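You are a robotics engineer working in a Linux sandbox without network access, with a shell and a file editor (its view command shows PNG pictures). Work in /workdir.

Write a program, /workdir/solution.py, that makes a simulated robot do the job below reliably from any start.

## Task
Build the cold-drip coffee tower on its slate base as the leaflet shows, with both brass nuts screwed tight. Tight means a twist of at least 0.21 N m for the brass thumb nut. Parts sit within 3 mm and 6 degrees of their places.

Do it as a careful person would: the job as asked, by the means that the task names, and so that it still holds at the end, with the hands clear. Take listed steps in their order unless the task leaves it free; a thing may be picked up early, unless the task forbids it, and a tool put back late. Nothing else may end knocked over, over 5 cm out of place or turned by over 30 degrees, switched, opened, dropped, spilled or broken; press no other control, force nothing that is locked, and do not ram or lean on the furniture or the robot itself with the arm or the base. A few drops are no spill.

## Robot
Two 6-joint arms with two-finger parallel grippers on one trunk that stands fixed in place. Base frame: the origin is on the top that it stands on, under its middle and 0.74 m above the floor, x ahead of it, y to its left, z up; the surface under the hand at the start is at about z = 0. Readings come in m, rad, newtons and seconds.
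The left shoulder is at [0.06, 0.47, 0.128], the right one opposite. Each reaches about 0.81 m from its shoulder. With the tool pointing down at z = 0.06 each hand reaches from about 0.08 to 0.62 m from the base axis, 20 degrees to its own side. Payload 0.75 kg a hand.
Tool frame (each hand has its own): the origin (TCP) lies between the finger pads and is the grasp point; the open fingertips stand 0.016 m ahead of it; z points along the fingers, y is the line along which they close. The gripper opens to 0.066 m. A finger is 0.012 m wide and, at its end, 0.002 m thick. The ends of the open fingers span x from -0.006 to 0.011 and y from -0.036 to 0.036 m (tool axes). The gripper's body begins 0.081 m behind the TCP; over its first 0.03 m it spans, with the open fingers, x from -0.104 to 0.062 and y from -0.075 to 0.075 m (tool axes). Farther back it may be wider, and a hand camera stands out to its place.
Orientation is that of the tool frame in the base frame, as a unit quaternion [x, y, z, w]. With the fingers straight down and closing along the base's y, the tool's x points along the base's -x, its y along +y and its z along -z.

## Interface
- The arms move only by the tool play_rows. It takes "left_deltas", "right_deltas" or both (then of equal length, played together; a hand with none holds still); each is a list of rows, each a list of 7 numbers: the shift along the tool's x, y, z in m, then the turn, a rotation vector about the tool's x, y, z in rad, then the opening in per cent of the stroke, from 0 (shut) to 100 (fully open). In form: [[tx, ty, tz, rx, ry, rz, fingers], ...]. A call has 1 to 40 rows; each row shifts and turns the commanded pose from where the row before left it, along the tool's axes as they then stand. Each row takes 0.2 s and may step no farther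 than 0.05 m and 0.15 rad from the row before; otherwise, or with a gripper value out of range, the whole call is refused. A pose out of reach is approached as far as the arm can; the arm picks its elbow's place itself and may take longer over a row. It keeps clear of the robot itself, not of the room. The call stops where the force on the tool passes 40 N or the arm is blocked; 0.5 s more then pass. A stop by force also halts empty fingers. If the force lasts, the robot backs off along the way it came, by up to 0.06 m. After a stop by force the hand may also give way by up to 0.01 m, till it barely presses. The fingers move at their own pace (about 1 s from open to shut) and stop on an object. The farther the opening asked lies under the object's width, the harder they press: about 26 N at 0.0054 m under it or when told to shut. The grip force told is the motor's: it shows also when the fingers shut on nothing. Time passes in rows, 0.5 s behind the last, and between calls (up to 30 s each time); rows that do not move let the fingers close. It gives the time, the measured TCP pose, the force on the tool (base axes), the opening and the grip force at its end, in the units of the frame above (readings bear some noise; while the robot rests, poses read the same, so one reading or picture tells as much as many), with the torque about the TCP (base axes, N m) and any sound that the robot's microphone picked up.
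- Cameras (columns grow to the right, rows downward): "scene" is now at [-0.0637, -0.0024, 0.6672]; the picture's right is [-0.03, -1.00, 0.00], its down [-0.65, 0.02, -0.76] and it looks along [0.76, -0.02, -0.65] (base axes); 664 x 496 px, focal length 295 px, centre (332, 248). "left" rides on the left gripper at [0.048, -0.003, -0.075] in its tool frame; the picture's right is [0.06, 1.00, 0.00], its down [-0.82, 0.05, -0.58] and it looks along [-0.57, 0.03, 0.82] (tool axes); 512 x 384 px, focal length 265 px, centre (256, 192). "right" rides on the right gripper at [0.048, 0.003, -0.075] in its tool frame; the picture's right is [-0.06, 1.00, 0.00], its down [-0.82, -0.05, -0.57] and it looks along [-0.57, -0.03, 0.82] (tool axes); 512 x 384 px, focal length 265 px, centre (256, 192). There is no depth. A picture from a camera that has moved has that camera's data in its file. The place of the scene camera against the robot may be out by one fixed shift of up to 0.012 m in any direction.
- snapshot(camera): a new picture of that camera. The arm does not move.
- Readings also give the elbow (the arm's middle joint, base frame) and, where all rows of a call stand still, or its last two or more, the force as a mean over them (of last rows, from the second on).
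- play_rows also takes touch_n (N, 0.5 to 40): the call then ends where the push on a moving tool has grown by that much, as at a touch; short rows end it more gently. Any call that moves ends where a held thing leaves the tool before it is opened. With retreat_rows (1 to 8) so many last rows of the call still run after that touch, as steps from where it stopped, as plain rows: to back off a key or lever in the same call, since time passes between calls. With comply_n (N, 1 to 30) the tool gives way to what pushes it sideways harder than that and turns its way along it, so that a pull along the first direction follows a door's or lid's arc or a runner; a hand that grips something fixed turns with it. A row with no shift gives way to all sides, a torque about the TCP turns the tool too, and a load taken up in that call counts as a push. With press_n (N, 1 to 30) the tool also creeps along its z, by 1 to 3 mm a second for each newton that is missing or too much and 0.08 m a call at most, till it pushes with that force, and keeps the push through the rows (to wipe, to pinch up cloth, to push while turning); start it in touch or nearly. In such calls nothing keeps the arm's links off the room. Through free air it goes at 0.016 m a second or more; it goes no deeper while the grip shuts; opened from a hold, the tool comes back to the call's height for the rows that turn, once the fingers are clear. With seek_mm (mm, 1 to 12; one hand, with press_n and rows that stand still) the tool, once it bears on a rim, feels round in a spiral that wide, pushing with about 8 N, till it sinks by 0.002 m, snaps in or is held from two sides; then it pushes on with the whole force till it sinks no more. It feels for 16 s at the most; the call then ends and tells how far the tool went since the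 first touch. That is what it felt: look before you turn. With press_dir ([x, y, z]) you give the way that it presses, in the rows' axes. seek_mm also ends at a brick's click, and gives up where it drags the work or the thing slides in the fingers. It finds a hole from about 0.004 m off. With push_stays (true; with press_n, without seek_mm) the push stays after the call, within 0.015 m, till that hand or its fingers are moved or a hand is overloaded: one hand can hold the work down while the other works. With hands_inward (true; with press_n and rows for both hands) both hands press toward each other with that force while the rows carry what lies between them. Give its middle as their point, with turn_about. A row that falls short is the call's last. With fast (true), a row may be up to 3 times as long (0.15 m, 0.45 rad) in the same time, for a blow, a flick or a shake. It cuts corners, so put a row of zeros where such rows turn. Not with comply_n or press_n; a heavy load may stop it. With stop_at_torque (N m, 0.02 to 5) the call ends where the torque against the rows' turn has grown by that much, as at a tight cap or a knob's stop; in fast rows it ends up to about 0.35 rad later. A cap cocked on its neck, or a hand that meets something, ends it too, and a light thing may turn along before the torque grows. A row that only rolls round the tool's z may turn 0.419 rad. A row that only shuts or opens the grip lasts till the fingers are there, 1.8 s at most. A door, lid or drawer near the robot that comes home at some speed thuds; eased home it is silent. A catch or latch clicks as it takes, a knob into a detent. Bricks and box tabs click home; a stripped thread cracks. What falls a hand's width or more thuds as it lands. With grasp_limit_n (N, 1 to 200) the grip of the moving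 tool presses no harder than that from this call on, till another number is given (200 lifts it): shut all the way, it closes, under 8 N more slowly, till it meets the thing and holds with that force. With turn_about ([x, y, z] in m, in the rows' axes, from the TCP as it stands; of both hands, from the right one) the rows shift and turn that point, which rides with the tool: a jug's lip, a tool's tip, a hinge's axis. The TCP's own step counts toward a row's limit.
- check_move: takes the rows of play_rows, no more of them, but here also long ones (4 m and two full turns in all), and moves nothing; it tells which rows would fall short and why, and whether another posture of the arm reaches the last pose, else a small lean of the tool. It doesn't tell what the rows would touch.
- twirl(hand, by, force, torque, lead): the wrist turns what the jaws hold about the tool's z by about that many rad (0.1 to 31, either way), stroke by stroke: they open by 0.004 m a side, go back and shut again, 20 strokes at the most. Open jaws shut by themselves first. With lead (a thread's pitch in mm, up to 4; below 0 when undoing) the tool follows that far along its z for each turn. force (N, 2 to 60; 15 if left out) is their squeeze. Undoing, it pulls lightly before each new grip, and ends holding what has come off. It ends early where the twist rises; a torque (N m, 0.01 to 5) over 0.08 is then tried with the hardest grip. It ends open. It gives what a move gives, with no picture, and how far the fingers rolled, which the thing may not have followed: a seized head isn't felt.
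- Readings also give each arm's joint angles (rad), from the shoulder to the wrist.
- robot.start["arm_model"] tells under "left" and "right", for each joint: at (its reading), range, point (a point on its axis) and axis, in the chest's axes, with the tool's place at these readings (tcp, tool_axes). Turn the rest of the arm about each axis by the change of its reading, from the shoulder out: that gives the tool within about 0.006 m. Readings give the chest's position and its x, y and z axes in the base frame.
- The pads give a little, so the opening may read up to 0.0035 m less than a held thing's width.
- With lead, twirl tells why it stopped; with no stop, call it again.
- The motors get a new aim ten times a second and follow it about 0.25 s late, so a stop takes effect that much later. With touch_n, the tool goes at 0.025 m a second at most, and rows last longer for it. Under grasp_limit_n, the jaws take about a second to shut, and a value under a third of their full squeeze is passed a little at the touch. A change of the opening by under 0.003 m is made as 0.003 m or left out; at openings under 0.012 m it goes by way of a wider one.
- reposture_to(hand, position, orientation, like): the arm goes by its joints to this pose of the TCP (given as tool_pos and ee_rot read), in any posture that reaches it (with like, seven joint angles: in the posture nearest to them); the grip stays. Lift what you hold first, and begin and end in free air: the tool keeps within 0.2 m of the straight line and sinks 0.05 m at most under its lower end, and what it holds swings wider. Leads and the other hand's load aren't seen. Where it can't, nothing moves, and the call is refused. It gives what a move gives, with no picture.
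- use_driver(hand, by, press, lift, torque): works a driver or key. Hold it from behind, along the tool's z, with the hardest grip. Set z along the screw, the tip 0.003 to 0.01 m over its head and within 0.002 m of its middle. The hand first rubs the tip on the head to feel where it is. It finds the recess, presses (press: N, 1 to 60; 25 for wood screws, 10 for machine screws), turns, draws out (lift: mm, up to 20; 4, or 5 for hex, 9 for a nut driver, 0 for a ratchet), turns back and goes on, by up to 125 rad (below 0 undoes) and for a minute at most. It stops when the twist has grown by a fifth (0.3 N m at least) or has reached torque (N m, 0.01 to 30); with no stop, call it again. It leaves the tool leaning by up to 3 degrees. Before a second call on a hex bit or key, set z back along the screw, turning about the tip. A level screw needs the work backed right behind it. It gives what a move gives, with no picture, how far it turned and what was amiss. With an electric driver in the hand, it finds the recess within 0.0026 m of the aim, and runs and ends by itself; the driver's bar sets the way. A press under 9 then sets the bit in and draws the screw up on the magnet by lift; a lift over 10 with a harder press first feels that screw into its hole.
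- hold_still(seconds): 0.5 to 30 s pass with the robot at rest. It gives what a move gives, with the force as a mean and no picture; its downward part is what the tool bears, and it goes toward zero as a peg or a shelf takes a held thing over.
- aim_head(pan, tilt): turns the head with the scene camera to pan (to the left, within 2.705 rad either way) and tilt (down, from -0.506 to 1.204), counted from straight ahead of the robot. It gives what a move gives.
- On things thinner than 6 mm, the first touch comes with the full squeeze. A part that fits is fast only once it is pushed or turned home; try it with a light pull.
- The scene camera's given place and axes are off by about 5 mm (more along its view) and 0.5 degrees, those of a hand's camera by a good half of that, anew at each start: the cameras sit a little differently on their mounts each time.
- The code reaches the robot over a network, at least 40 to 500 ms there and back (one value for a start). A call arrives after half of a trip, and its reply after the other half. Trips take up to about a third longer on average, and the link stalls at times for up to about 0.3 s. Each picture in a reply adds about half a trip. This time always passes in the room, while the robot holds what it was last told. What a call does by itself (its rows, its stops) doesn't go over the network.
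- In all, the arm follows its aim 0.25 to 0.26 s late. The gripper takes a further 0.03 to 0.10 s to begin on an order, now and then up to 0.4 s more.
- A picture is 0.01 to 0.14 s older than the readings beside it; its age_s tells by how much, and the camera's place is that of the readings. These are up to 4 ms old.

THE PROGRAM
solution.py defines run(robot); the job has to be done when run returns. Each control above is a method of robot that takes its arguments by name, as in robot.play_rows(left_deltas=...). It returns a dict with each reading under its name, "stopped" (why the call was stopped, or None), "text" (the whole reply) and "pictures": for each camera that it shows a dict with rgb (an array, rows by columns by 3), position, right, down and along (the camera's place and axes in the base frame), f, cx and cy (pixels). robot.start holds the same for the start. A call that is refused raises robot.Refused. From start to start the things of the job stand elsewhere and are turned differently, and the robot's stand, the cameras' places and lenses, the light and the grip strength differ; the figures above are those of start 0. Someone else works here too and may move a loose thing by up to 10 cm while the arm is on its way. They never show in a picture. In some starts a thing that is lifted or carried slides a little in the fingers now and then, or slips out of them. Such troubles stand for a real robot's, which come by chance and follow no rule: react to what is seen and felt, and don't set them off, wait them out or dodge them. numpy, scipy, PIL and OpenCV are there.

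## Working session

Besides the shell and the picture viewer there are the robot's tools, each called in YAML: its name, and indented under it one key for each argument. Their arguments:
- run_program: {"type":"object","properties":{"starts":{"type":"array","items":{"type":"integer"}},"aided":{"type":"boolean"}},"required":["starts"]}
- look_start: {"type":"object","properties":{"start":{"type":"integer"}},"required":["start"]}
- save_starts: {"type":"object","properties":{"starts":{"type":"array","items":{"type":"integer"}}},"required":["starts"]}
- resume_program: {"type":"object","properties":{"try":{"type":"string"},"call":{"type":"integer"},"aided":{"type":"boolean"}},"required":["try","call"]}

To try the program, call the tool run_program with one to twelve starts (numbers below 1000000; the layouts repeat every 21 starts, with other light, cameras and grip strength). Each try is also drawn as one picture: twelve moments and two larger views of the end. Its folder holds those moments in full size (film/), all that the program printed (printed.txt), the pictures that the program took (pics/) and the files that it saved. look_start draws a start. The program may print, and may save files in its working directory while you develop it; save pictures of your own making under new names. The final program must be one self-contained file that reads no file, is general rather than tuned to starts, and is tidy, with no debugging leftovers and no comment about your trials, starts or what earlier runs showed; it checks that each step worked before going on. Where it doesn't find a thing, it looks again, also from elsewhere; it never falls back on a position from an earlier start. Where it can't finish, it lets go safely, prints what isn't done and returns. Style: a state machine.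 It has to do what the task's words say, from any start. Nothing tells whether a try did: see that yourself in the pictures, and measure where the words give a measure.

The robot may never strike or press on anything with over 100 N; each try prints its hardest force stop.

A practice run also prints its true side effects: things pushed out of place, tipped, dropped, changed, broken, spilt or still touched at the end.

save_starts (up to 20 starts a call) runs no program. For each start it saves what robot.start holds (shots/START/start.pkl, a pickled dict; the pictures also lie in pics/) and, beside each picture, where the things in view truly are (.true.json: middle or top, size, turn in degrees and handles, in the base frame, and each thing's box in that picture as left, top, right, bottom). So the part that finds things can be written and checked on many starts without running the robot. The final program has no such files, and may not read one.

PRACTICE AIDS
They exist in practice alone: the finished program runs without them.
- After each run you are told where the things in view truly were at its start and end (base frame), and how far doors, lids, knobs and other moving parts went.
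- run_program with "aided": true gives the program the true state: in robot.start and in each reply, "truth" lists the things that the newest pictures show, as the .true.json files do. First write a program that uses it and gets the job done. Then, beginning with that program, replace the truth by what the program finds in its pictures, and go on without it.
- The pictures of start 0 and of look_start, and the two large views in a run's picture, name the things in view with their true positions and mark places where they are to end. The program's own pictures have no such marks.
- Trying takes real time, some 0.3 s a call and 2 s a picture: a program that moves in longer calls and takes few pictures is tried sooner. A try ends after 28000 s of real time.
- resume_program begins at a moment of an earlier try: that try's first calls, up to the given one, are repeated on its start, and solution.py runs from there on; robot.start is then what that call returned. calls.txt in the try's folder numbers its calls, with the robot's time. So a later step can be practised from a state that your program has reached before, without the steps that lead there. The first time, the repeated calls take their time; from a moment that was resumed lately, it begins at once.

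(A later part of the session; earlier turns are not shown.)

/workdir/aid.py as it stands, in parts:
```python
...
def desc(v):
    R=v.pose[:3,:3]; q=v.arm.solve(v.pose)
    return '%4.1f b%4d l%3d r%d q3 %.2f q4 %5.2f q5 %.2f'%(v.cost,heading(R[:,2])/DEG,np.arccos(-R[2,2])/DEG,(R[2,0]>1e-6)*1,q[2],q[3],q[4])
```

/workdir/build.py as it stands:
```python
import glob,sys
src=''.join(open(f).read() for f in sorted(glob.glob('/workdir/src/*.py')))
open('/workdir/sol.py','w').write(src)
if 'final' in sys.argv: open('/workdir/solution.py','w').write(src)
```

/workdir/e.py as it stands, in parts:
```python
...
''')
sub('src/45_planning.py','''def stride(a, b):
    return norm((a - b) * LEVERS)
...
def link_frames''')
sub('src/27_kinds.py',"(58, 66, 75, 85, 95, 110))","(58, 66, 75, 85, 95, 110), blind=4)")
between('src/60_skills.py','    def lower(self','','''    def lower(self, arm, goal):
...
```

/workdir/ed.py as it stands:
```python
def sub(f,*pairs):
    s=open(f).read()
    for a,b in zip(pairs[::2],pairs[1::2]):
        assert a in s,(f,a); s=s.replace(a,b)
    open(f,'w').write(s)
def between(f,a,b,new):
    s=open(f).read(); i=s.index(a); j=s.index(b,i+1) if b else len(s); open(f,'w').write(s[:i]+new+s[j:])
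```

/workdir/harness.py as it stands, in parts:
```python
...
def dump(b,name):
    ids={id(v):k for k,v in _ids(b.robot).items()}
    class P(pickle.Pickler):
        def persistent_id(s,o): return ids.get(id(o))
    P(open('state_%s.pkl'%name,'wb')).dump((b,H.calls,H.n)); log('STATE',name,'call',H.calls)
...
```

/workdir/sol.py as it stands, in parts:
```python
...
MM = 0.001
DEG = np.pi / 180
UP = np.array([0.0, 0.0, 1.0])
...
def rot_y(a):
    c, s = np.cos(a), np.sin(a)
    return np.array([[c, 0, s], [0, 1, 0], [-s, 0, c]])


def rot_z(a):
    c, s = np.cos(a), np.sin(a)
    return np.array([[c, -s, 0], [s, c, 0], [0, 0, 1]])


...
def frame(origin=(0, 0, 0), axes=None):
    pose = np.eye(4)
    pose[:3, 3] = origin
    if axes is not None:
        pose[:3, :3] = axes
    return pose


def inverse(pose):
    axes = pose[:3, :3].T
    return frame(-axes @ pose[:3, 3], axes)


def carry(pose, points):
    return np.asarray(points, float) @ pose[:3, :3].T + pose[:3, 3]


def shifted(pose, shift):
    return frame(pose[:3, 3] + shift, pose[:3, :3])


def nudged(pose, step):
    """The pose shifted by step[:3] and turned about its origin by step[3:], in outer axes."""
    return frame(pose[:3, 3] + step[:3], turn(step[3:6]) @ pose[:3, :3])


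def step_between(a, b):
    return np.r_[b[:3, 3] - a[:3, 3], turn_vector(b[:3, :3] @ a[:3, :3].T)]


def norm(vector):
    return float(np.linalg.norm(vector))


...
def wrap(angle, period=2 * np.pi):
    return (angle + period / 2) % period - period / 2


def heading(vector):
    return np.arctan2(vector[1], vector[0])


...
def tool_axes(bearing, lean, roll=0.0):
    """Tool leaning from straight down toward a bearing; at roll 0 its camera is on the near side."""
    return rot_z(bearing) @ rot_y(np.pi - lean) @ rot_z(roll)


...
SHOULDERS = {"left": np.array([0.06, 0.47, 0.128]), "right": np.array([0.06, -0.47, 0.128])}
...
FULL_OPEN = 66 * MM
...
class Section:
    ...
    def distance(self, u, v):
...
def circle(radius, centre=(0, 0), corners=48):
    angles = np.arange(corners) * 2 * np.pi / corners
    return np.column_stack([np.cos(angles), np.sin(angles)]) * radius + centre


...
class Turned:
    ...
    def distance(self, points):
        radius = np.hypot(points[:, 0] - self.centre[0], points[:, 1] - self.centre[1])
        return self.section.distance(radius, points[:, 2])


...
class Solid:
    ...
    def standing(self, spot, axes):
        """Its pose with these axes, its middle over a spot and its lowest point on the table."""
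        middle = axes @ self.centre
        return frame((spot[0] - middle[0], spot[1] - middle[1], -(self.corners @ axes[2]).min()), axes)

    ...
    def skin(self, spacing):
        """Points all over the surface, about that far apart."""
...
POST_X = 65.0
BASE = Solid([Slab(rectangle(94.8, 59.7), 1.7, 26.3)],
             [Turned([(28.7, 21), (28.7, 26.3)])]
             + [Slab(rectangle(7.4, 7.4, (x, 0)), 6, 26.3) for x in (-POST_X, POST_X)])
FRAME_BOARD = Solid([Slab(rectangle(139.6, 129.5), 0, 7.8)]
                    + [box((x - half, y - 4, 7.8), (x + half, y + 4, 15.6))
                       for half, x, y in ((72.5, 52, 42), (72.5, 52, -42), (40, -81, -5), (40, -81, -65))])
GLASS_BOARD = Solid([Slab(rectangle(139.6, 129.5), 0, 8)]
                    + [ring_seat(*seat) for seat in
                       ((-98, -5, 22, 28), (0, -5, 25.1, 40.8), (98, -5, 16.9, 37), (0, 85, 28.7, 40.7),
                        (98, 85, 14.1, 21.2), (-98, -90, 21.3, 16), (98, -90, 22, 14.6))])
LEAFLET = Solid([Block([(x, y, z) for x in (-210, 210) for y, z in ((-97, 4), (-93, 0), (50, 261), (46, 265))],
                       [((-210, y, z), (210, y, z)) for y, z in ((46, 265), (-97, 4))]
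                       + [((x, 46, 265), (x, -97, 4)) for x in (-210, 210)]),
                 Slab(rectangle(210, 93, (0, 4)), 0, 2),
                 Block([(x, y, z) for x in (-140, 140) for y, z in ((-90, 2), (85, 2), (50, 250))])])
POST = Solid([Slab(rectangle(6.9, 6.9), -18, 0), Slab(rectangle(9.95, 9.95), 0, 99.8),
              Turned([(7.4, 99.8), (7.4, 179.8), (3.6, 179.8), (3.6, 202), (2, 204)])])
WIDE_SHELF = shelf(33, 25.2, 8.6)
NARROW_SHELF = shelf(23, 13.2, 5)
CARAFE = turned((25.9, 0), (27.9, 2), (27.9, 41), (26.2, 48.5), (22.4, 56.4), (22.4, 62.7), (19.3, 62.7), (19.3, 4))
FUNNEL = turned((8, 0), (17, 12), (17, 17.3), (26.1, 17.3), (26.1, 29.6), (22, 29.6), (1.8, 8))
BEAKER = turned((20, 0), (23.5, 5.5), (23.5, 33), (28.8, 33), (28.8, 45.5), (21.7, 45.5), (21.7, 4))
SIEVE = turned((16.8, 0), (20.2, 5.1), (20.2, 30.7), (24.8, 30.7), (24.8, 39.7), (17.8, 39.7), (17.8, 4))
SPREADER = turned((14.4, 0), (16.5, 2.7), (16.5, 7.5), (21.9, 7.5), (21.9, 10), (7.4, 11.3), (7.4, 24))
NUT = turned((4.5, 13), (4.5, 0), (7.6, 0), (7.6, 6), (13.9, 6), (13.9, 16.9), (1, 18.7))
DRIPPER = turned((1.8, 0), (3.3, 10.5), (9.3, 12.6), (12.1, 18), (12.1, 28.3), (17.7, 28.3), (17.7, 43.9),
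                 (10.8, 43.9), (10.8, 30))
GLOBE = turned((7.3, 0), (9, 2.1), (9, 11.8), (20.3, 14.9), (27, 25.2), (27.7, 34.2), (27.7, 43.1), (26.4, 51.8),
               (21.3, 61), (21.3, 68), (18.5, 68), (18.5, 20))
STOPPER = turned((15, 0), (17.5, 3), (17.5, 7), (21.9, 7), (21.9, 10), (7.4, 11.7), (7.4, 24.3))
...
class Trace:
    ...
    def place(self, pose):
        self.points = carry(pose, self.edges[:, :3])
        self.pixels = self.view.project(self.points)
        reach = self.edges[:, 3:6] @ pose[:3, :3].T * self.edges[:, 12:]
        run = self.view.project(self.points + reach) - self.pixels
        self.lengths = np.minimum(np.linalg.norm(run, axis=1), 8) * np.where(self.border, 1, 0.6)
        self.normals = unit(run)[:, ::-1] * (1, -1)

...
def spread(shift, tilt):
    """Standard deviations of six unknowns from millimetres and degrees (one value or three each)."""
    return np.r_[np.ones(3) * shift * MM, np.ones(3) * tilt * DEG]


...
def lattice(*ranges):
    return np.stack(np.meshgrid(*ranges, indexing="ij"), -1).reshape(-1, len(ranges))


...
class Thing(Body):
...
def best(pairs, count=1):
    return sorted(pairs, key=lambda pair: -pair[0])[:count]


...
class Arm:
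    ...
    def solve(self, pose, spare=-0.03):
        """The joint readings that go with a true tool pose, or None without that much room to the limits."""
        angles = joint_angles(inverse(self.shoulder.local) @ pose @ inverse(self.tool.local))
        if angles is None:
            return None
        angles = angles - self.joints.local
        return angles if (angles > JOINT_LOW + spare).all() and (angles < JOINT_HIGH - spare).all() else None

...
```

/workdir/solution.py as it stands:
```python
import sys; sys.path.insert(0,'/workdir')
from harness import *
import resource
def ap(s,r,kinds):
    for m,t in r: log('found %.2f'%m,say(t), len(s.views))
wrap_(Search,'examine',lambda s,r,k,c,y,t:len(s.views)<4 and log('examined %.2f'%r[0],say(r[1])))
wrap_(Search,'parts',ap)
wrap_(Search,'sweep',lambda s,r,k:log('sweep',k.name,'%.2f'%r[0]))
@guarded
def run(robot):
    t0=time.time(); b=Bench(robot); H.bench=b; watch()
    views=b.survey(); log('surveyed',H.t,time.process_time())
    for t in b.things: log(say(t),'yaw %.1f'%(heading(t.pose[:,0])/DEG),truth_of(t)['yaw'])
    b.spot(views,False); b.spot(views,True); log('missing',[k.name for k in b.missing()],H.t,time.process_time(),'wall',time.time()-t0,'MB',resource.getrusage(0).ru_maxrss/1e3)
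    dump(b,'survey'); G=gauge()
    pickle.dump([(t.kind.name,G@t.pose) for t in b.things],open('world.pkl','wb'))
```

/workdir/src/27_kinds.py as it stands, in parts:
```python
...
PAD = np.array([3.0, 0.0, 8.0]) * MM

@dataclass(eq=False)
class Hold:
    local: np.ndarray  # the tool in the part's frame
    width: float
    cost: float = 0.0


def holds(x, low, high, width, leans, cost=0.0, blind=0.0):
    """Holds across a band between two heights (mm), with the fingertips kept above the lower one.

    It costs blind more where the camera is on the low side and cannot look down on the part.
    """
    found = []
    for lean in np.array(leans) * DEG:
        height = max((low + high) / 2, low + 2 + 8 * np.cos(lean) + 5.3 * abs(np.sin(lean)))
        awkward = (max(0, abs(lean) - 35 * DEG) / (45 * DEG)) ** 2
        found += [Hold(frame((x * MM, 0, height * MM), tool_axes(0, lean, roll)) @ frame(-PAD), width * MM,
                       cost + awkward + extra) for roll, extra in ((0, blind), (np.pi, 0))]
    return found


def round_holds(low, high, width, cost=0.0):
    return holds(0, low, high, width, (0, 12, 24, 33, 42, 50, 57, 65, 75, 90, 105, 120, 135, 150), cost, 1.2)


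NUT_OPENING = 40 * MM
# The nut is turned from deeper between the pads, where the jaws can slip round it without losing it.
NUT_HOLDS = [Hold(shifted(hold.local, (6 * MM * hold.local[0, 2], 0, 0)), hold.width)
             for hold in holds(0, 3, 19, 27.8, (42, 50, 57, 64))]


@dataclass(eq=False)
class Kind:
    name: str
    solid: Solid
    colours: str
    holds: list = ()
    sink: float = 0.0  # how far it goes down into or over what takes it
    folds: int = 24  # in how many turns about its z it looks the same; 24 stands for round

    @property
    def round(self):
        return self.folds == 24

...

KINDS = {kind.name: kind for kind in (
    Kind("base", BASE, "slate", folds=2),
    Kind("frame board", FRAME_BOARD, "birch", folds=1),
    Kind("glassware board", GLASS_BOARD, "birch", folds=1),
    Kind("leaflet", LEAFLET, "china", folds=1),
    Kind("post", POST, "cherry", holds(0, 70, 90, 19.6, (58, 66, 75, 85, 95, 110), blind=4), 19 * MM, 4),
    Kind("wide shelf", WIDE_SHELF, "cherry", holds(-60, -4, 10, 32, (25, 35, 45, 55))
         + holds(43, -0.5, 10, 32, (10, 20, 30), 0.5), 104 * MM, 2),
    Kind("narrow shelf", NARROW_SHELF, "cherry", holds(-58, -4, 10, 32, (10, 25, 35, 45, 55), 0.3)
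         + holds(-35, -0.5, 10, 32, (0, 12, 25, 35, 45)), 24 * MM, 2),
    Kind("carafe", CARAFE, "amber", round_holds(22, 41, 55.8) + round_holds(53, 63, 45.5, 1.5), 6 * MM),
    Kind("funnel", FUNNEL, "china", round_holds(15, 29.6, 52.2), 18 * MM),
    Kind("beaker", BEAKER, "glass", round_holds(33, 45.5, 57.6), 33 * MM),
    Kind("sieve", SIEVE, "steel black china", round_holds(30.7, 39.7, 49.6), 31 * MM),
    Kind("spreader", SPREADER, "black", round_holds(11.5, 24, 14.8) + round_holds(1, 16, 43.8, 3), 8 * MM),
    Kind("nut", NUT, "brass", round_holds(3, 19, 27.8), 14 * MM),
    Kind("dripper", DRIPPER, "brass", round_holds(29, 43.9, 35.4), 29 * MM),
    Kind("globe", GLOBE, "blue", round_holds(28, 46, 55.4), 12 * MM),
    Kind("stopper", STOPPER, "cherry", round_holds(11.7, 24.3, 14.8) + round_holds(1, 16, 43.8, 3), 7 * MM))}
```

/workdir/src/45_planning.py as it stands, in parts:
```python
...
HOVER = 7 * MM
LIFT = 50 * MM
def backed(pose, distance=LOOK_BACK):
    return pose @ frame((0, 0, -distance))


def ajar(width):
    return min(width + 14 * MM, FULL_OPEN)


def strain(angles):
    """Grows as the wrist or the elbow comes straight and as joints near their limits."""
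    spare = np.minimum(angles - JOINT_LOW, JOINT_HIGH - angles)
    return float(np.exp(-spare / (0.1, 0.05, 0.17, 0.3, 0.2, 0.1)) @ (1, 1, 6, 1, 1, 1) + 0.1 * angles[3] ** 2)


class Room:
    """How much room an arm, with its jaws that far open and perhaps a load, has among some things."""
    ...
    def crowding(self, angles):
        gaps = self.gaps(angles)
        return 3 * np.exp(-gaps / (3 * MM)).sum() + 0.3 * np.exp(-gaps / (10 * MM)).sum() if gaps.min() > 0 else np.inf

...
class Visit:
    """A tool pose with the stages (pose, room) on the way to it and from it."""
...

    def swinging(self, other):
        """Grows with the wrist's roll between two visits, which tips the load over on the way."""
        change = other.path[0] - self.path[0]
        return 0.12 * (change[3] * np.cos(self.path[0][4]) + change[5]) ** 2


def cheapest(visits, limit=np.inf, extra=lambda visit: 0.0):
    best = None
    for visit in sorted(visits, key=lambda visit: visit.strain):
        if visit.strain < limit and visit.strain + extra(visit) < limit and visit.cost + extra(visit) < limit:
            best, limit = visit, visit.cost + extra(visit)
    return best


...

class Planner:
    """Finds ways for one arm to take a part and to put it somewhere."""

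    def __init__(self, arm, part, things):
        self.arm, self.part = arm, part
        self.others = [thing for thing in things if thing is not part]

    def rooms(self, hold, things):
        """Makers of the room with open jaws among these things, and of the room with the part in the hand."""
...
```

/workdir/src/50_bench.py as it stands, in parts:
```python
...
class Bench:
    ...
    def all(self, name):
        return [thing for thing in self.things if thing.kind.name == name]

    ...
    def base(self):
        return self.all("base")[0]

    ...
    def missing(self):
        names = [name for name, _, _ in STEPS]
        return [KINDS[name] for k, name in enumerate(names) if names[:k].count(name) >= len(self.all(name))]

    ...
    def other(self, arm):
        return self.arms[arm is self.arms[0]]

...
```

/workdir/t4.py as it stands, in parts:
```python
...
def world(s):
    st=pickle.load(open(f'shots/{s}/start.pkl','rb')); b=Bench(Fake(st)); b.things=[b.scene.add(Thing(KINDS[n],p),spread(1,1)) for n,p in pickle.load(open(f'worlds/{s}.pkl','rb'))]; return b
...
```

```bash
cd /workdir && python3 - <<'E'
from ed import *
# ---------------- kinds
f='src/27_kinds.py'
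between(f,'@dataclass(eq=False)\nclass Hold','@dataclass(eq=False)\nclass Kind','''@dataclass(eq=False)
class Hold:
    local: np.ndarray  # the tool in the part's frame
    width: float
    cost: float = 0.0
    slack: float = 14 * MM

    @property
    def opening(self):
        return min(self.width + self.slack, FULL_OPEN)


def holds(spot, low, high, width, leans, cost=0.0, blind=0.0):
    """Holds across a band between two heights (mm), with the fingertips kept short of its far end.

    It costs blind more where the camera is on the low side and cannot look down on the part.
    """
    found = []
    for lean in np.array(leans) * DEG:
        tips = 2 + 8 * abs(np.cos(lean)) + 5.3 * abs(np.sin(lean))
        height = max((low + high) / 2, low + tips) if abs(lean) < 100 * DEG else min((low + high) / 2, high - tips)
        awkward = (max(0, min(abs(lean), np.pi - abs(lean)) - 35 * DEG) / (45 * DEG)) ** 2
        found += [Hold(frame(np.array([*spot, height]) * MM, tool_axes(0, lean, roll)) @ frame(-PAD), width * MM,
                       cost + awkward + extra) for roll, extra in ((0, blind), (np.pi, 0))]
    return found


def round_holds(low, high, width, cost=0.0):
    leans = (0, 12, 24, 33, 42, 50, 57, 62, 75, 90, 105, 120, 135, 150, 170)
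    return holds((0, 0), low, high, width, leans, cost, 1.2)


def also_snug(wide):
    """These holds, and the same with the jaws barely open, for tight corners."""
    return wide + [Hold(hold.local, hold.width, hold.cost + 0.8, 8 * MM) for hold in wide]


# The nut is turned from deeper between the pads, where the jaws can slip round it without losing it.
NUT_HOLDS = [Hold(shifted(hold.local, (6 * MM * hold.local[0, 2], 0, 0)), hold.width, slack=12 * MM)
             for hold in holds((0, 0), 3, 19, 27.8, (42, 50, 57, 64))]


''')
between(f,'KINDS = {',None,'''KINDS = {kind.name: kind for kind in (
    Kind("base", BASE, "slate", holds((0, 44), 19.5, 19.5, 31.5, (-50, -38, -25, -10, 10, 25, 38, 50)), folds=2),
    Kind("frame board", FRAME_BOARD, "birch", folds=1),
    Kind("glassware board", GLASS_BOARD, "birch", folds=1),
    Kind("leaflet", LEAFLET, "china", folds=1),
    Kind("post", POST, "cherry", holds((0, 0), 70, 90, 19.6, (58, 66, 75, 85, 95, 110, 125), blind=4), 19 * MM, 4),
    Kind("wide shelf", WIDE_SHELF, "cherry", holds((-60, 0), -4, 10, 32, (25, 30, 35, 45, 55))
         + holds((43, 0), -0.5, 10, 32, (10, 20, 30), 0.5), 104 * MM, 2),
    Kind("narrow shelf", NARROW_SHELF, "cherry", holds((-58, 0), -4, 10, 32, (10, 25, 35, 45, 55), 0.3)
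         + holds((-35, 0), -0.5, 10, 32, (0, 12, 25, 35, 45)), 24 * MM, 2),
    Kind("carafe", CARAFE, "amber", round_holds(22, 41, 55.8) + round_holds(53, 63, 45.5, 1.5), 6 * MM),
    Kind("funnel", FUNNEL, "china", round_holds(15, 29.6, 52.2), 18 * MM),
    Kind("beaker", BEAKER, "glass", round_holds(33, 45.5, 57.6), 33 * MM),
    Kind("sieve", SIEVE, "steel black china", round_holds(30.7, 39.7, 49.6), 31 * MM),
    Kind("spreader", SPREADER, "black", round_holds(11.5, 24, 14.8) + round_holds(1, 16, 43.8, 3), 8 * MM),
    Kind("nut", NUT, "brass", also_snug(round_holds(3, 19, 27.8)), 7 * MM),
    Kind("dripper", DRIPPER, "brass", also_snug(round_holds(29, 43.9, 35.4)), 29 * MM),
    Kind("globe", GLOBE, "blue", round_holds(28, 46, 55.4), 12 * MM),
    Kind("stopper", STOPPER, "cherry", round_holds(11.7, 24.3, 14.8) + round_holds(1, 16, 43.8, 3), 7 * MM))}


class Step:
    """Where a part goes in the base's frame (mm), and the numbers of the earlier steps whose parts take it."""

    def __init__(self, name, x, z, *under):
        self.kind, self.local, self.under = KINDS[name], frame((x * MM, 0, z * MM)), under


# The leaflet's order. A nut is given as set on its thread, from where it is screwed down.
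STEPS = [Step("post", POST_X, 26.4), Step("post", -POST_X, 26.4), Step("carafe", 0, 21), Step("funnel", 0, 68.2, 2),
         Step("wide shelf", 0, 126.8, 0, 1), Step("beaker", 0, 105, 4), Step("sieve", 0, 120.8, 5),
         Step("spreader", 0, 153.6, 6), Step("narrow shelf", 0, 206.8, 0, 1), Step("nut", POST_X, 224, 0),
         Step("nut", -POST_X, 224, 1), Step("dripper", 0, 189, 8), Step("globe", 0, 222, 11), Step("stopper", 0, 283, 12)]
NUT_TRAVEL, NUT_PITCH, TIGHT = 7.4 * MM, 1.25 * MM, 0.21


''')
# ---------------- planning
f='src/45_planning.py'
between(f,'def ajar(','def strain','')
sub(f,'if gaps.min() > 0 else np.inf','if gaps.min() > -2 * MM else np.inf',
'''    def swinging(self, other):
        """Grows with the wrist's roll between two visits, which tips the load over on the way."""
        change = other.path[0] - self.path[0]''','''    def swinging(self, angles):
        """Grows with the wrist's roll on the way from these joint angles, which tips the load over."""
        change = angles - self.path[0]''')
between(f,'class Planner:',None,'''class Place(Thing):
    """Where a part is to go, how far it sinks in there and what more will then stand round it."""

    def __init__(self, kind, pose, sink, around=()):
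        super().__init__(kind, pose)
        self.sink, self.around, self.puttings = sink, list(around), {}


@dataclass
class Way:
    cost: float = 16.0
    part: Thing = None
    taking: Visit = None
    place: Place = None


def clearings(things):
    """Level spots on the table or on a board, the roomiest and handiest first."""
    cell = 10 * MM
    xs, ys = np.arange(0.16, 0.68, cell), np.arange(-0.5, 0.5, cell)
    tops = np.pad(np.zeros((len(xs) - 2, len(ys) - 2)), 1, constant_values=1)
    for thing in things:
        points = carry(thing.pose, thing.solid.skin(8 * MM))
        cells = np.clip(np.round((points[:, :2] - (xs[0], ys[0])) / cell), 0, np.array(tops.shape) - 1).astype(int)
        np.maximum.at(tops, tuple(cells.T), points[:, 2])
    level = (cv2.morphologyEx(tops, cv2.MORPH_GRADIENT, np.ones((2, 2))) < 3 * MM) & (tops < 12 * MM)
    room = cv2.distanceTransform(level.astype(np.uint8), cv2.DIST_L2, 5) * cell
    reach = cdist(lattice(xs, ys), np.array(list(SHOULDERS.values()))[:, :2]).min(1).reshape(tops.shape)
    worth = (room > 30 * MM) * (1 + np.minimum(room, 70 * MM) - 0.1 * np.abs(reach - 0.42))
    while worth.any():
        x, y = np.unravel_index(worth.argmax(), worth.shape)
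        yield np.array([xs[x], ys[y], tops[x, y]])
        cv2.circle(worth, (int(y), int(x)), 9, 0, -1)


class Planner:
    """Finds ways to take a part and to put it somewhere. It shuns tool poses like those that have failed."""

    def __init__(self, arms, part, things, shunned=()):
        self.arms, self.part, self.kind, self.shunned = arms, part, part.kind, shunned
        self.others = [thing for thing in things if thing is not part]
        self.known_takings = {}

    def rooms(self, arm, hold, around, *more):
        """Makers of the room with open jaws, among more things, and of the room with the part in the hand."""
        return (cache(lambda: Room(arm, [*around, *more], hold.opening)),
                cache(lambda: Room(arm, around, hold.width, (self.kind.solid, inverse(hold.local)))))

    def visit(self, arm, hold, pose, stages):
        visit = Visit(arm, hold, pose, stages)
        visit.strain += 2.5 * sum(norm(step_between(pose, failed) / spread(25, 22)) < 1 for failed in self.shunned)
        return visit

    def takings(self, arm, hold, part):
        if (arm, hold, part) not in self.known_takings:
            empty, laden = self.rooms(arm, hold, self.others, part)
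            poses = [part.pose @ turned_by @ hold.local for turned_by in self.kind.turns]
            visits = [self.visit(arm, hold, pose, [(pose, empty), (backed(pose, 20 * MM), empty), (backed(pose), empty),
                                                   (shifted(pose, UP * LIFT), laden)])
                      for pose in poses if pose[2, 2] < 0.1 and abs(pose[2, 1]) < 0.45]
            self.known_takings[arm, hold, part] = [visit for visit in visits if visit.strain < Way.cost]
        return self.known_takings[arm, hold, part]

    def puttings(self, arm, hold, place):
        if (arm, hold) not in place.puttings:
            empty, laden = self.rooms(arm, hold, self.others + place.around)
            poses = [place.pose @ turned_by @ hold.local for turned_by in self.kind.turns]
            hovers = [shifted(pose, UP * (place.sink + HOVER)) for pose in poses]
            visits = [self.visit(arm, hold, pose, [(hover, laden), (pose, empty), (backed(hover), laden),
                                                   (backed(pose), empty), (shifted(pose, UP * place.sink / 2), empty)])
                      for pose, hover in zip(poses, hovers) if pose[2, 2] < 0.3 and abs(pose[2, 1]) < 0.3]
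            place.puttings[arm, hold] = [visit for visit in visits if visit.strain < Way.cost]
        return place.puttings[arm, hold]

    def transfer(self, part, place, limit=Way.cost):
        """The best way to bring the part, as it lies there, to a place; one without a taking if none is under the limit."""
        way = Way(limit)
        for hold, arm in product(sorted(self.kind.holds, key=lambda hold: hold.cost), self.arms):
            takings = self.takings(arm, hold, part) if hold.cost < way.cost else []
            easiest = cheapest(takings, way.cost - hold.cost)
            for side in (1, -1) if easiest else ():
                putting = cheapest([visit for visit in self.puttings(arm, hold, place) if side * visit.path[0][5] > 0],
                                   way.cost - hold.cost - easiest.cost)
                taking = putting and cheapest(takings, way.cost - hold.cost - putting.cost,
                                              lambda visit: putting.swinging(visit.path[0]))
                if taking:
                    way = Way(hold.cost + taking.cost + putting.cost + putting.swinging(taking.path[0]), part, taking, place)
        return way

    def rests(self, away=0.0):
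        """Places at least that far off where the part could be set down, with what speaks against each."""
        kind = self.kind
        attitudes = [(0.0, rot_z(k * 45 * DEG) @ kind.rest) for k in range(1 if kind.round else 2 * kind.folds)]
        if kind.name in ("dripper", "globe"):
            attitudes = []
        if kind.name in ("carafe", "beaker", "sieve", "nut", "dripper", "globe"):
            attitudes += [(2.0 * bool(attitudes), rot_z(k * 45 * DEG) @ rot_y(90 * DEG)) for k in range(8)]
        for spot in islice((spot for spot in clearings(self.others) if norm(spot - self.part.centre) > away), 14):
            for cost, axes in attitudes:
                rest = Place(kind, shifted(kind.solid.standing(spot, axes), UP * spot[2]), 8 * MM)
                if clearance(Thing(kind, shifted(rest.pose, UP * 5 * MM)), self.others) > 3 * MM:
                    yield cost, rest

    def relay(self, place, away=0.0):
        """The best way to set the part down so that it can be brought to its place from there, with the cost of both."""
        way = Way(2 * Way.cost)
        for cost, rest in self.rests(away):
            first = self.transfer(self.part, rest, min(Way.cost, way.cost - cost - 1.5))
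            if first.taking:
                first.cost += cost + self.transfer(rest, place, min(Way.cost, way.cost - cost - first.cost)).cost
                way = first if first.cost < way.cost - 1e-6 else way
        return way


def clearance(thing, others):
    points = carry(thing.pose, thing.solid.skin(8 * MM))
    return min(other.solid.distance(carry(inverse(other.pose), points)).min() for other in others)


def spun(pose, centre, angle):
    return frame(centre, rot_z(angle)) @ frame(-centre) @ pose


def steady_run(room, poses):
    """For each of a row of tool poses, whether the arm can work well there and go on smoothly to the next."""
    path = [room.arm.solve(pose, 0.05) for pose in poses]
    return [a is not None and b is not None and np.abs(a - b).max() < 0.35 and a[2] > 0.87 and strain(a) < 2
            and room.crowding(a) < 3 for a, b in zip(path, path[1:] + path[-1:])]


def leading(flags):
    return len(list(takewhile(bool, flags)))


def best_stroke(arms, nut, things):
    """The angle and the first visit of the widest sweep in which an arm can turn a nut that sits there."""
    found, step = [(0.0, None)], 6 * DEG
    for arm, hold in product(arms, NUT_HOLDS):
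        room = Room(arm, things, hold.opening)
        poses = [frame(nut, rot_z(-k * step)) @ hold.local for k in range(-30, 30)]
        fine = steady_run(room, poses)
        for first in np.flatnonzero(fine):
            visit = Visit(arm, hold, poses[first], [(backed(poses[first], back * MM), lambda room=room: room)
                                                    for back in (0, 25, 70)])
            found.append((min(leading(fine[first + 1:]) * step, 140 * DEG), visit))
    return next(pair for pair in best(found, len(found)) if not pair[1] or pair[1].cost < 6)


def best_haul(arms, base, site, others):
    """The taking and the tool's poses for the longest leg of dragging the base toward a site, or None."""
    shift, yaw = site[:3, 3] - base.pose[:3, 3], wrap(heading(site[:, 0]) - base.yaw, np.pi)
    found = []
    for spin, (late, later) in product((yaw, yaw - np.copysign(np.pi, yaw)), ((1, 1), (1, 3), (3, 1))):
        course = [nudged(base.pose, np.r_[shift * share ** late, UP * spin * share ** later])
                  for share in np.linspace(0, 1, 12 + int(abs(spin) / (4 * DEG)) * later)]
        gap = min(clearance(Thing(base.kind, pose), others) for pose in course[2::2])
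        for arm, hold, turned_by in product(arms, base.kind.holds, base.kind.turns) if gap > 3 * MM else ():
            poses = [pose @ turned_by @ hold.local for pose in course]
            room = cache(lambda arm=arm, hold=hold: Room(arm, others, hold.opening))
            taking = Visit(arm, hold, poses[0], [(poses[0], room), (backed(poses[0]), room)])
            if taking.strain < 3 and taking.cost < 5:
                count = 2 * leading(steady_run(room(), poses[::2]))
                worth = 20 * min(count / len(poses), 1) - 3 * abs(spin) - taking.cost - 10 * np.exp(-gap / (6 * MM))
                found += [(worth, (taking, poses[:count]))] * (count > len(poses) / 4)
    return best(found)[0][1] if found else None


def best_sites(arms, base, others):
    """Poses for the base at which the arms can build the tower, the easiest first."""
    planners, left = [], list(others)
    for step in STEPS:
        part = next((thing for thing in left if thing.kind is step.kind), None)
        left = [thing for thing in left if thing is not part]
        planners.append(part and Planner(arms, part, left))

    def cost(site, numbers):
        tower, total = [Thing(base.kind, site)] + [Thing(step.kind, site @ step.local) for step in STEPS], 0
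        for number in numbers:
            planner, part, built = planners[number], tower[number + 1], tower[:number + 1]
            if part.kind.name == "nut":
                total += 4 / (0.2 + best_stroke(arms, part.pose[:3, 3] - UP * NUT_TRAVEL / 2, left + built)[0])
            elif planner:
                total += planner.transfer(planner.part, Place(part.kind, part.pose, part.kind.sink, built), 12).cost
        return total

    sites = [frame(base.pose[:3, 3], rot_z(45 * DEG + wrap(base.yaw - 45 * DEG, np.pi)))]
    for x, yaw in product((0.41, 0.43, 0.45, 0.47, 0.5), (20, 30, 60, 68, 76, 85)):
        row = [frame((x, y, 0), rot_z(yaw * DEG)) for y in np.arange(-0.15, 0.16, 0.015)]
        sites.append(max(row, key=lambda site: min(clearance(Thing(base.kind, site), others), 0.025) - 0.15 * abs(site[1, 3])))
    gaps = [clearance(Thing(base.kind, site), others) for site in sites]
    ranked = [(2 * (site is sites[0]) - 8 * np.exp(-gap / (8 * MM)), site) for site, gap in zip(sites, gaps) if gap > 5 * MM]
    for numbers, kept in (((0, 1, 4, 8), 12), ((9, 10), 6), ((2, 3), 6)):
        ranked = best([(worth - cost(site, numbers), site) for worth, site in ranked], kept)
    return [site for _, site in ranked] + sites[:1]


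''')
sub('src/50_bench.py','''        names = [name for name, _, _ in STEPS]
        return [KINDS[name] for k, name in enumerate(names) if names[:k].count(name) >= len(self.all(name))]''','''        kinds = [step.kind for step in STEPS]
        return [kind for k, kind in enumerate(kinds) if kinds[:k].count(kind) >= len(self.all(kind.name))]''')
E
python3 build.py; cat > t8.py <<'E'
from t4 import *
for s in eval(sys.argv[1]):
    b=world(s); O=[t for t in b.things if t is not b.base]; t=time.time(); S=best_sites(b.arms,b.base,O); t1=time.time()-t
    d=lambda p:'(%.2f %.2f %d)'%(p[0,3],p[1,3],round(heading(p[:,0])/DEG)); out=[]
    site=S[0]
    for k in range(4):
        if norm(b.base.pose[:3,3]-site[:3,3])<.008 and abs(wrap(b.base.yaw-heading(site[:,0]),np.pi))<4*DEG: break
        h=best_haul(b.arms,b.base,site,O)
        if not h: out.append('NONE'); break
        b.base.local=h[1][-1]@inverse(h[0].pose)@b.base.pose; out.append(h[0].arm.side[0]+desc(h[0])[:18]+d(b.base.pose))
    print(s,d(S[-1]),'->',*map(d,S[:3]),'%.0fs'%t1,*out,'%.0fs'%(time.time()-t-t1),flush=True)
    pickle.dump(site,open('worlds/site%d.pkl'%s,'wb'))
E
export OMP_NUM_THREADS=1; timeout 560 python3 t8.py "range(0,10)" > /tmp/a.txt 2>&1 & timeout 560 python3 t8.py "range(10,20)" > /tmp/b.txt 2>&1; wait; cat /tmp/a.txt /tmp/b.txt
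```

```text
0 (0.47 -0.03 -34) -> (0.43 -0.00 20) (0.45 -0.02 20) (0.43 -0.03 76) 32s l 0.3 b -33 l 25 r0(0.43 -0.00 -160) 1s
1 (0.51 -0.00 117) -> (0.45 -0.00 30) (0.45 -0.02 68) (0.43 -0.02 76) 24s l 0.3 b -63 l 37 r0(0.45 -0.00 46) r 0.2 b  46 l 24 r0(0.45 -0.00 30) 2s
2 (0.44 -0.11 95) -> (0.41 -0.11 20) (0.43 -0.09 20) (0.45 -0.09 20) 31s r 0.1 b  95 l 10 r0(0.41 -0.11 20) 2s
3 (0.59 0.03 -21) -> (0.45 -0.00 76) (0.45 -0.00 68) (0.47 -0.00 76) 25s l 0.3 b -21 l 38 r0(0.45 0.00 83) l 0.1 b -97 l 24 r0(0.45 -0.00 76) 2s
4 (0.55 -0.03 66) -> (0.45 -0.02 20) (0.47 -0.03 76) (0.45 -0.03 76) 31s r 0.2 b  65 l 38 r0(0.45 -0.02 20) 1s
5 (0.50 0.05 16) -> (0.41 0.03 20) (0.43 0.04 85) (0.41 0.04 30) 35s l 0.2 b  15 l 38 r0(0.41 0.03 20) 1s
6 (0.50 0.04 106) -> (0.43 -0.00 20) (0.41 0.03 20) (0.47 0.01 85) 24s l 0.3 b -73 l 38 r0(0.43 -0.00 -160) 1s
7 (0.50 -0.03 -16) -> (0.45 -0.00 20) (0.45 -0.02 30) (0.45 -0.03 85) 32s r 0.2 b -16 l 37 r1(0.45 -0.00 -160) 1s
8 (0.56 -0.02 25) -> (0.41 -0.00 20) (0.43 -0.00 20) (0.41 -0.00 85) 32s r 0.3 b  24 l 37 r0(0.41 -0.00 20) 1s
9 (0.49 -0.02 18) -> (0.45 -0.00 85) (0.43 -0.00 85) (0.43 -0.00 20) 28s r 0.3 b  17 l 37 r0(0.45 -0.00 85) 1s
10 (0.50 0.00 76) -> (0.50 0.00 76) (0.45 -0.02 68) (0.45 -0.02 76) 25s 0s
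11 (0.56 0.13 -17) -> (0.43 -0.00 20) (0.45 -0.00 20) (0.45 0.01 30) 30s l 0.1 b -16 l 25 r0(0.43 -0.00 -160) 1s
12 (0.50 0.05 114) -> (0.45 0.04 20) (0.43 0.04 20) (0.45 0.04 30) 31s l 0.2 b -65 l 38 r0(0.45 0.04 -160) 1s
13 (0.58 0.00 -7) -> (0.47 0.01 76) (0.47 0.01 68) (0.45 0.01 68) 26s l 0.5 b  -7 l 38 r1(0.50 0.01 -153) r 1.0 b  27 l 37 r0(0.47 0.01 -104) 2s
14 (0.50 0.07 99) -> (0.43 -0.00 20) (0.45 -0.00 30) (0.43 -0.00 30) 27s l 0.3 b -81 l  9 r1(0.43 0.00 30) r 0.1 b  29 l 24 r0(0.43 -0.00 20) 3s
15 (0.46 0.06 6) -> (0.43 -0.00 20) (0.43 0.01 85) (0.43 0.01 76) 29s l 0.1 b   5 l 25 r0(0.43 -0.00 20) 2s
16 (0.53 -0.03 30) -> (0.47 -0.03 76) (0.47 -0.03 85) (0.45 -0.03 76) 28s r 0.3 b  29 l 37 r0(0.47 -0.03 76) 1s
17 (0.56 0.03 -23) -> (0.45 -0.00 85) (0.45 -0.00 76) (0.45 -0.00 30) 26s l 0.3 b -23 l 38 r0(0.45 -0.00 85) 1s
18 (0.56 -0.05 -20) -> (0.45 -0.05 76) (0.43 -0.02 20) (0.43 -0.05 76) 32s r 0.3 b -20 l 37 r0(0.45 -0.05 -104) 1s
19 (0.49 -0.04 -19) -> (0.43 -0.02 20) (0.41 -0.00 20) (0.43 -0.03 30) 34s r 0.2 b -18 l 24 r1(0.43 -0.02 -160) 2s
```

```bash
cd /workdir && ls && wc -l src/*.py && cat build.py
```

```text
__pycache__
aid.py
am.py
b1.pkl
b1.py
b1c.pkl
b2.pkl
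b2.py
build.py
bundle.py
camerr.pkl
camerr.py
col.pkl
col.py
ctl.py
d.py
dev.py
dry.py
e.py
ed.py
f1.py
f2.py
f3.py
f3.sh
f4.py
f5.py
fingercal.py
harness.py
kin.py
main1.py
mounts.pkl
nut1.py
nut2.py
nut3.py
nut4.py
ov.py
p1.py
p2.py
pics
plot.py
prof.py
rec.py
replay.py
rp.py
runs
s1.py
shapes.py
sheet.py
shots
simc.py
sol.py
solution.py
src
start0
t.py
t1.py
t2.py
t3.py
t4.py
t5.py
t6.py
t7.py
t8.py
tab.py
top.py
v
vis.py
vt.py
w1.py
worlds
  108 src/10_frames.py
   58 src/15_kinematics.py
  184 src/20_solids.py
   70 src/25_things.py
  105 src/27_kinds.py
  165 src/30_fitting.py
  197 src/35_scene.py
  199 src/38_finding.py
  158 src/40_arm.py
  309 src/45_planning.py
  137 src/50_bench.py
  103 src/60_skills.py
 1793 total
import glob,sys
src=''.join(open(f).read() for f in sorted(glob.glob('/workdir/src/*.py')))
open('/workdir/sol.py','w').write(src)
if 'final' in sys.argv: open('/workdir/solution.py','w').write(src)
```

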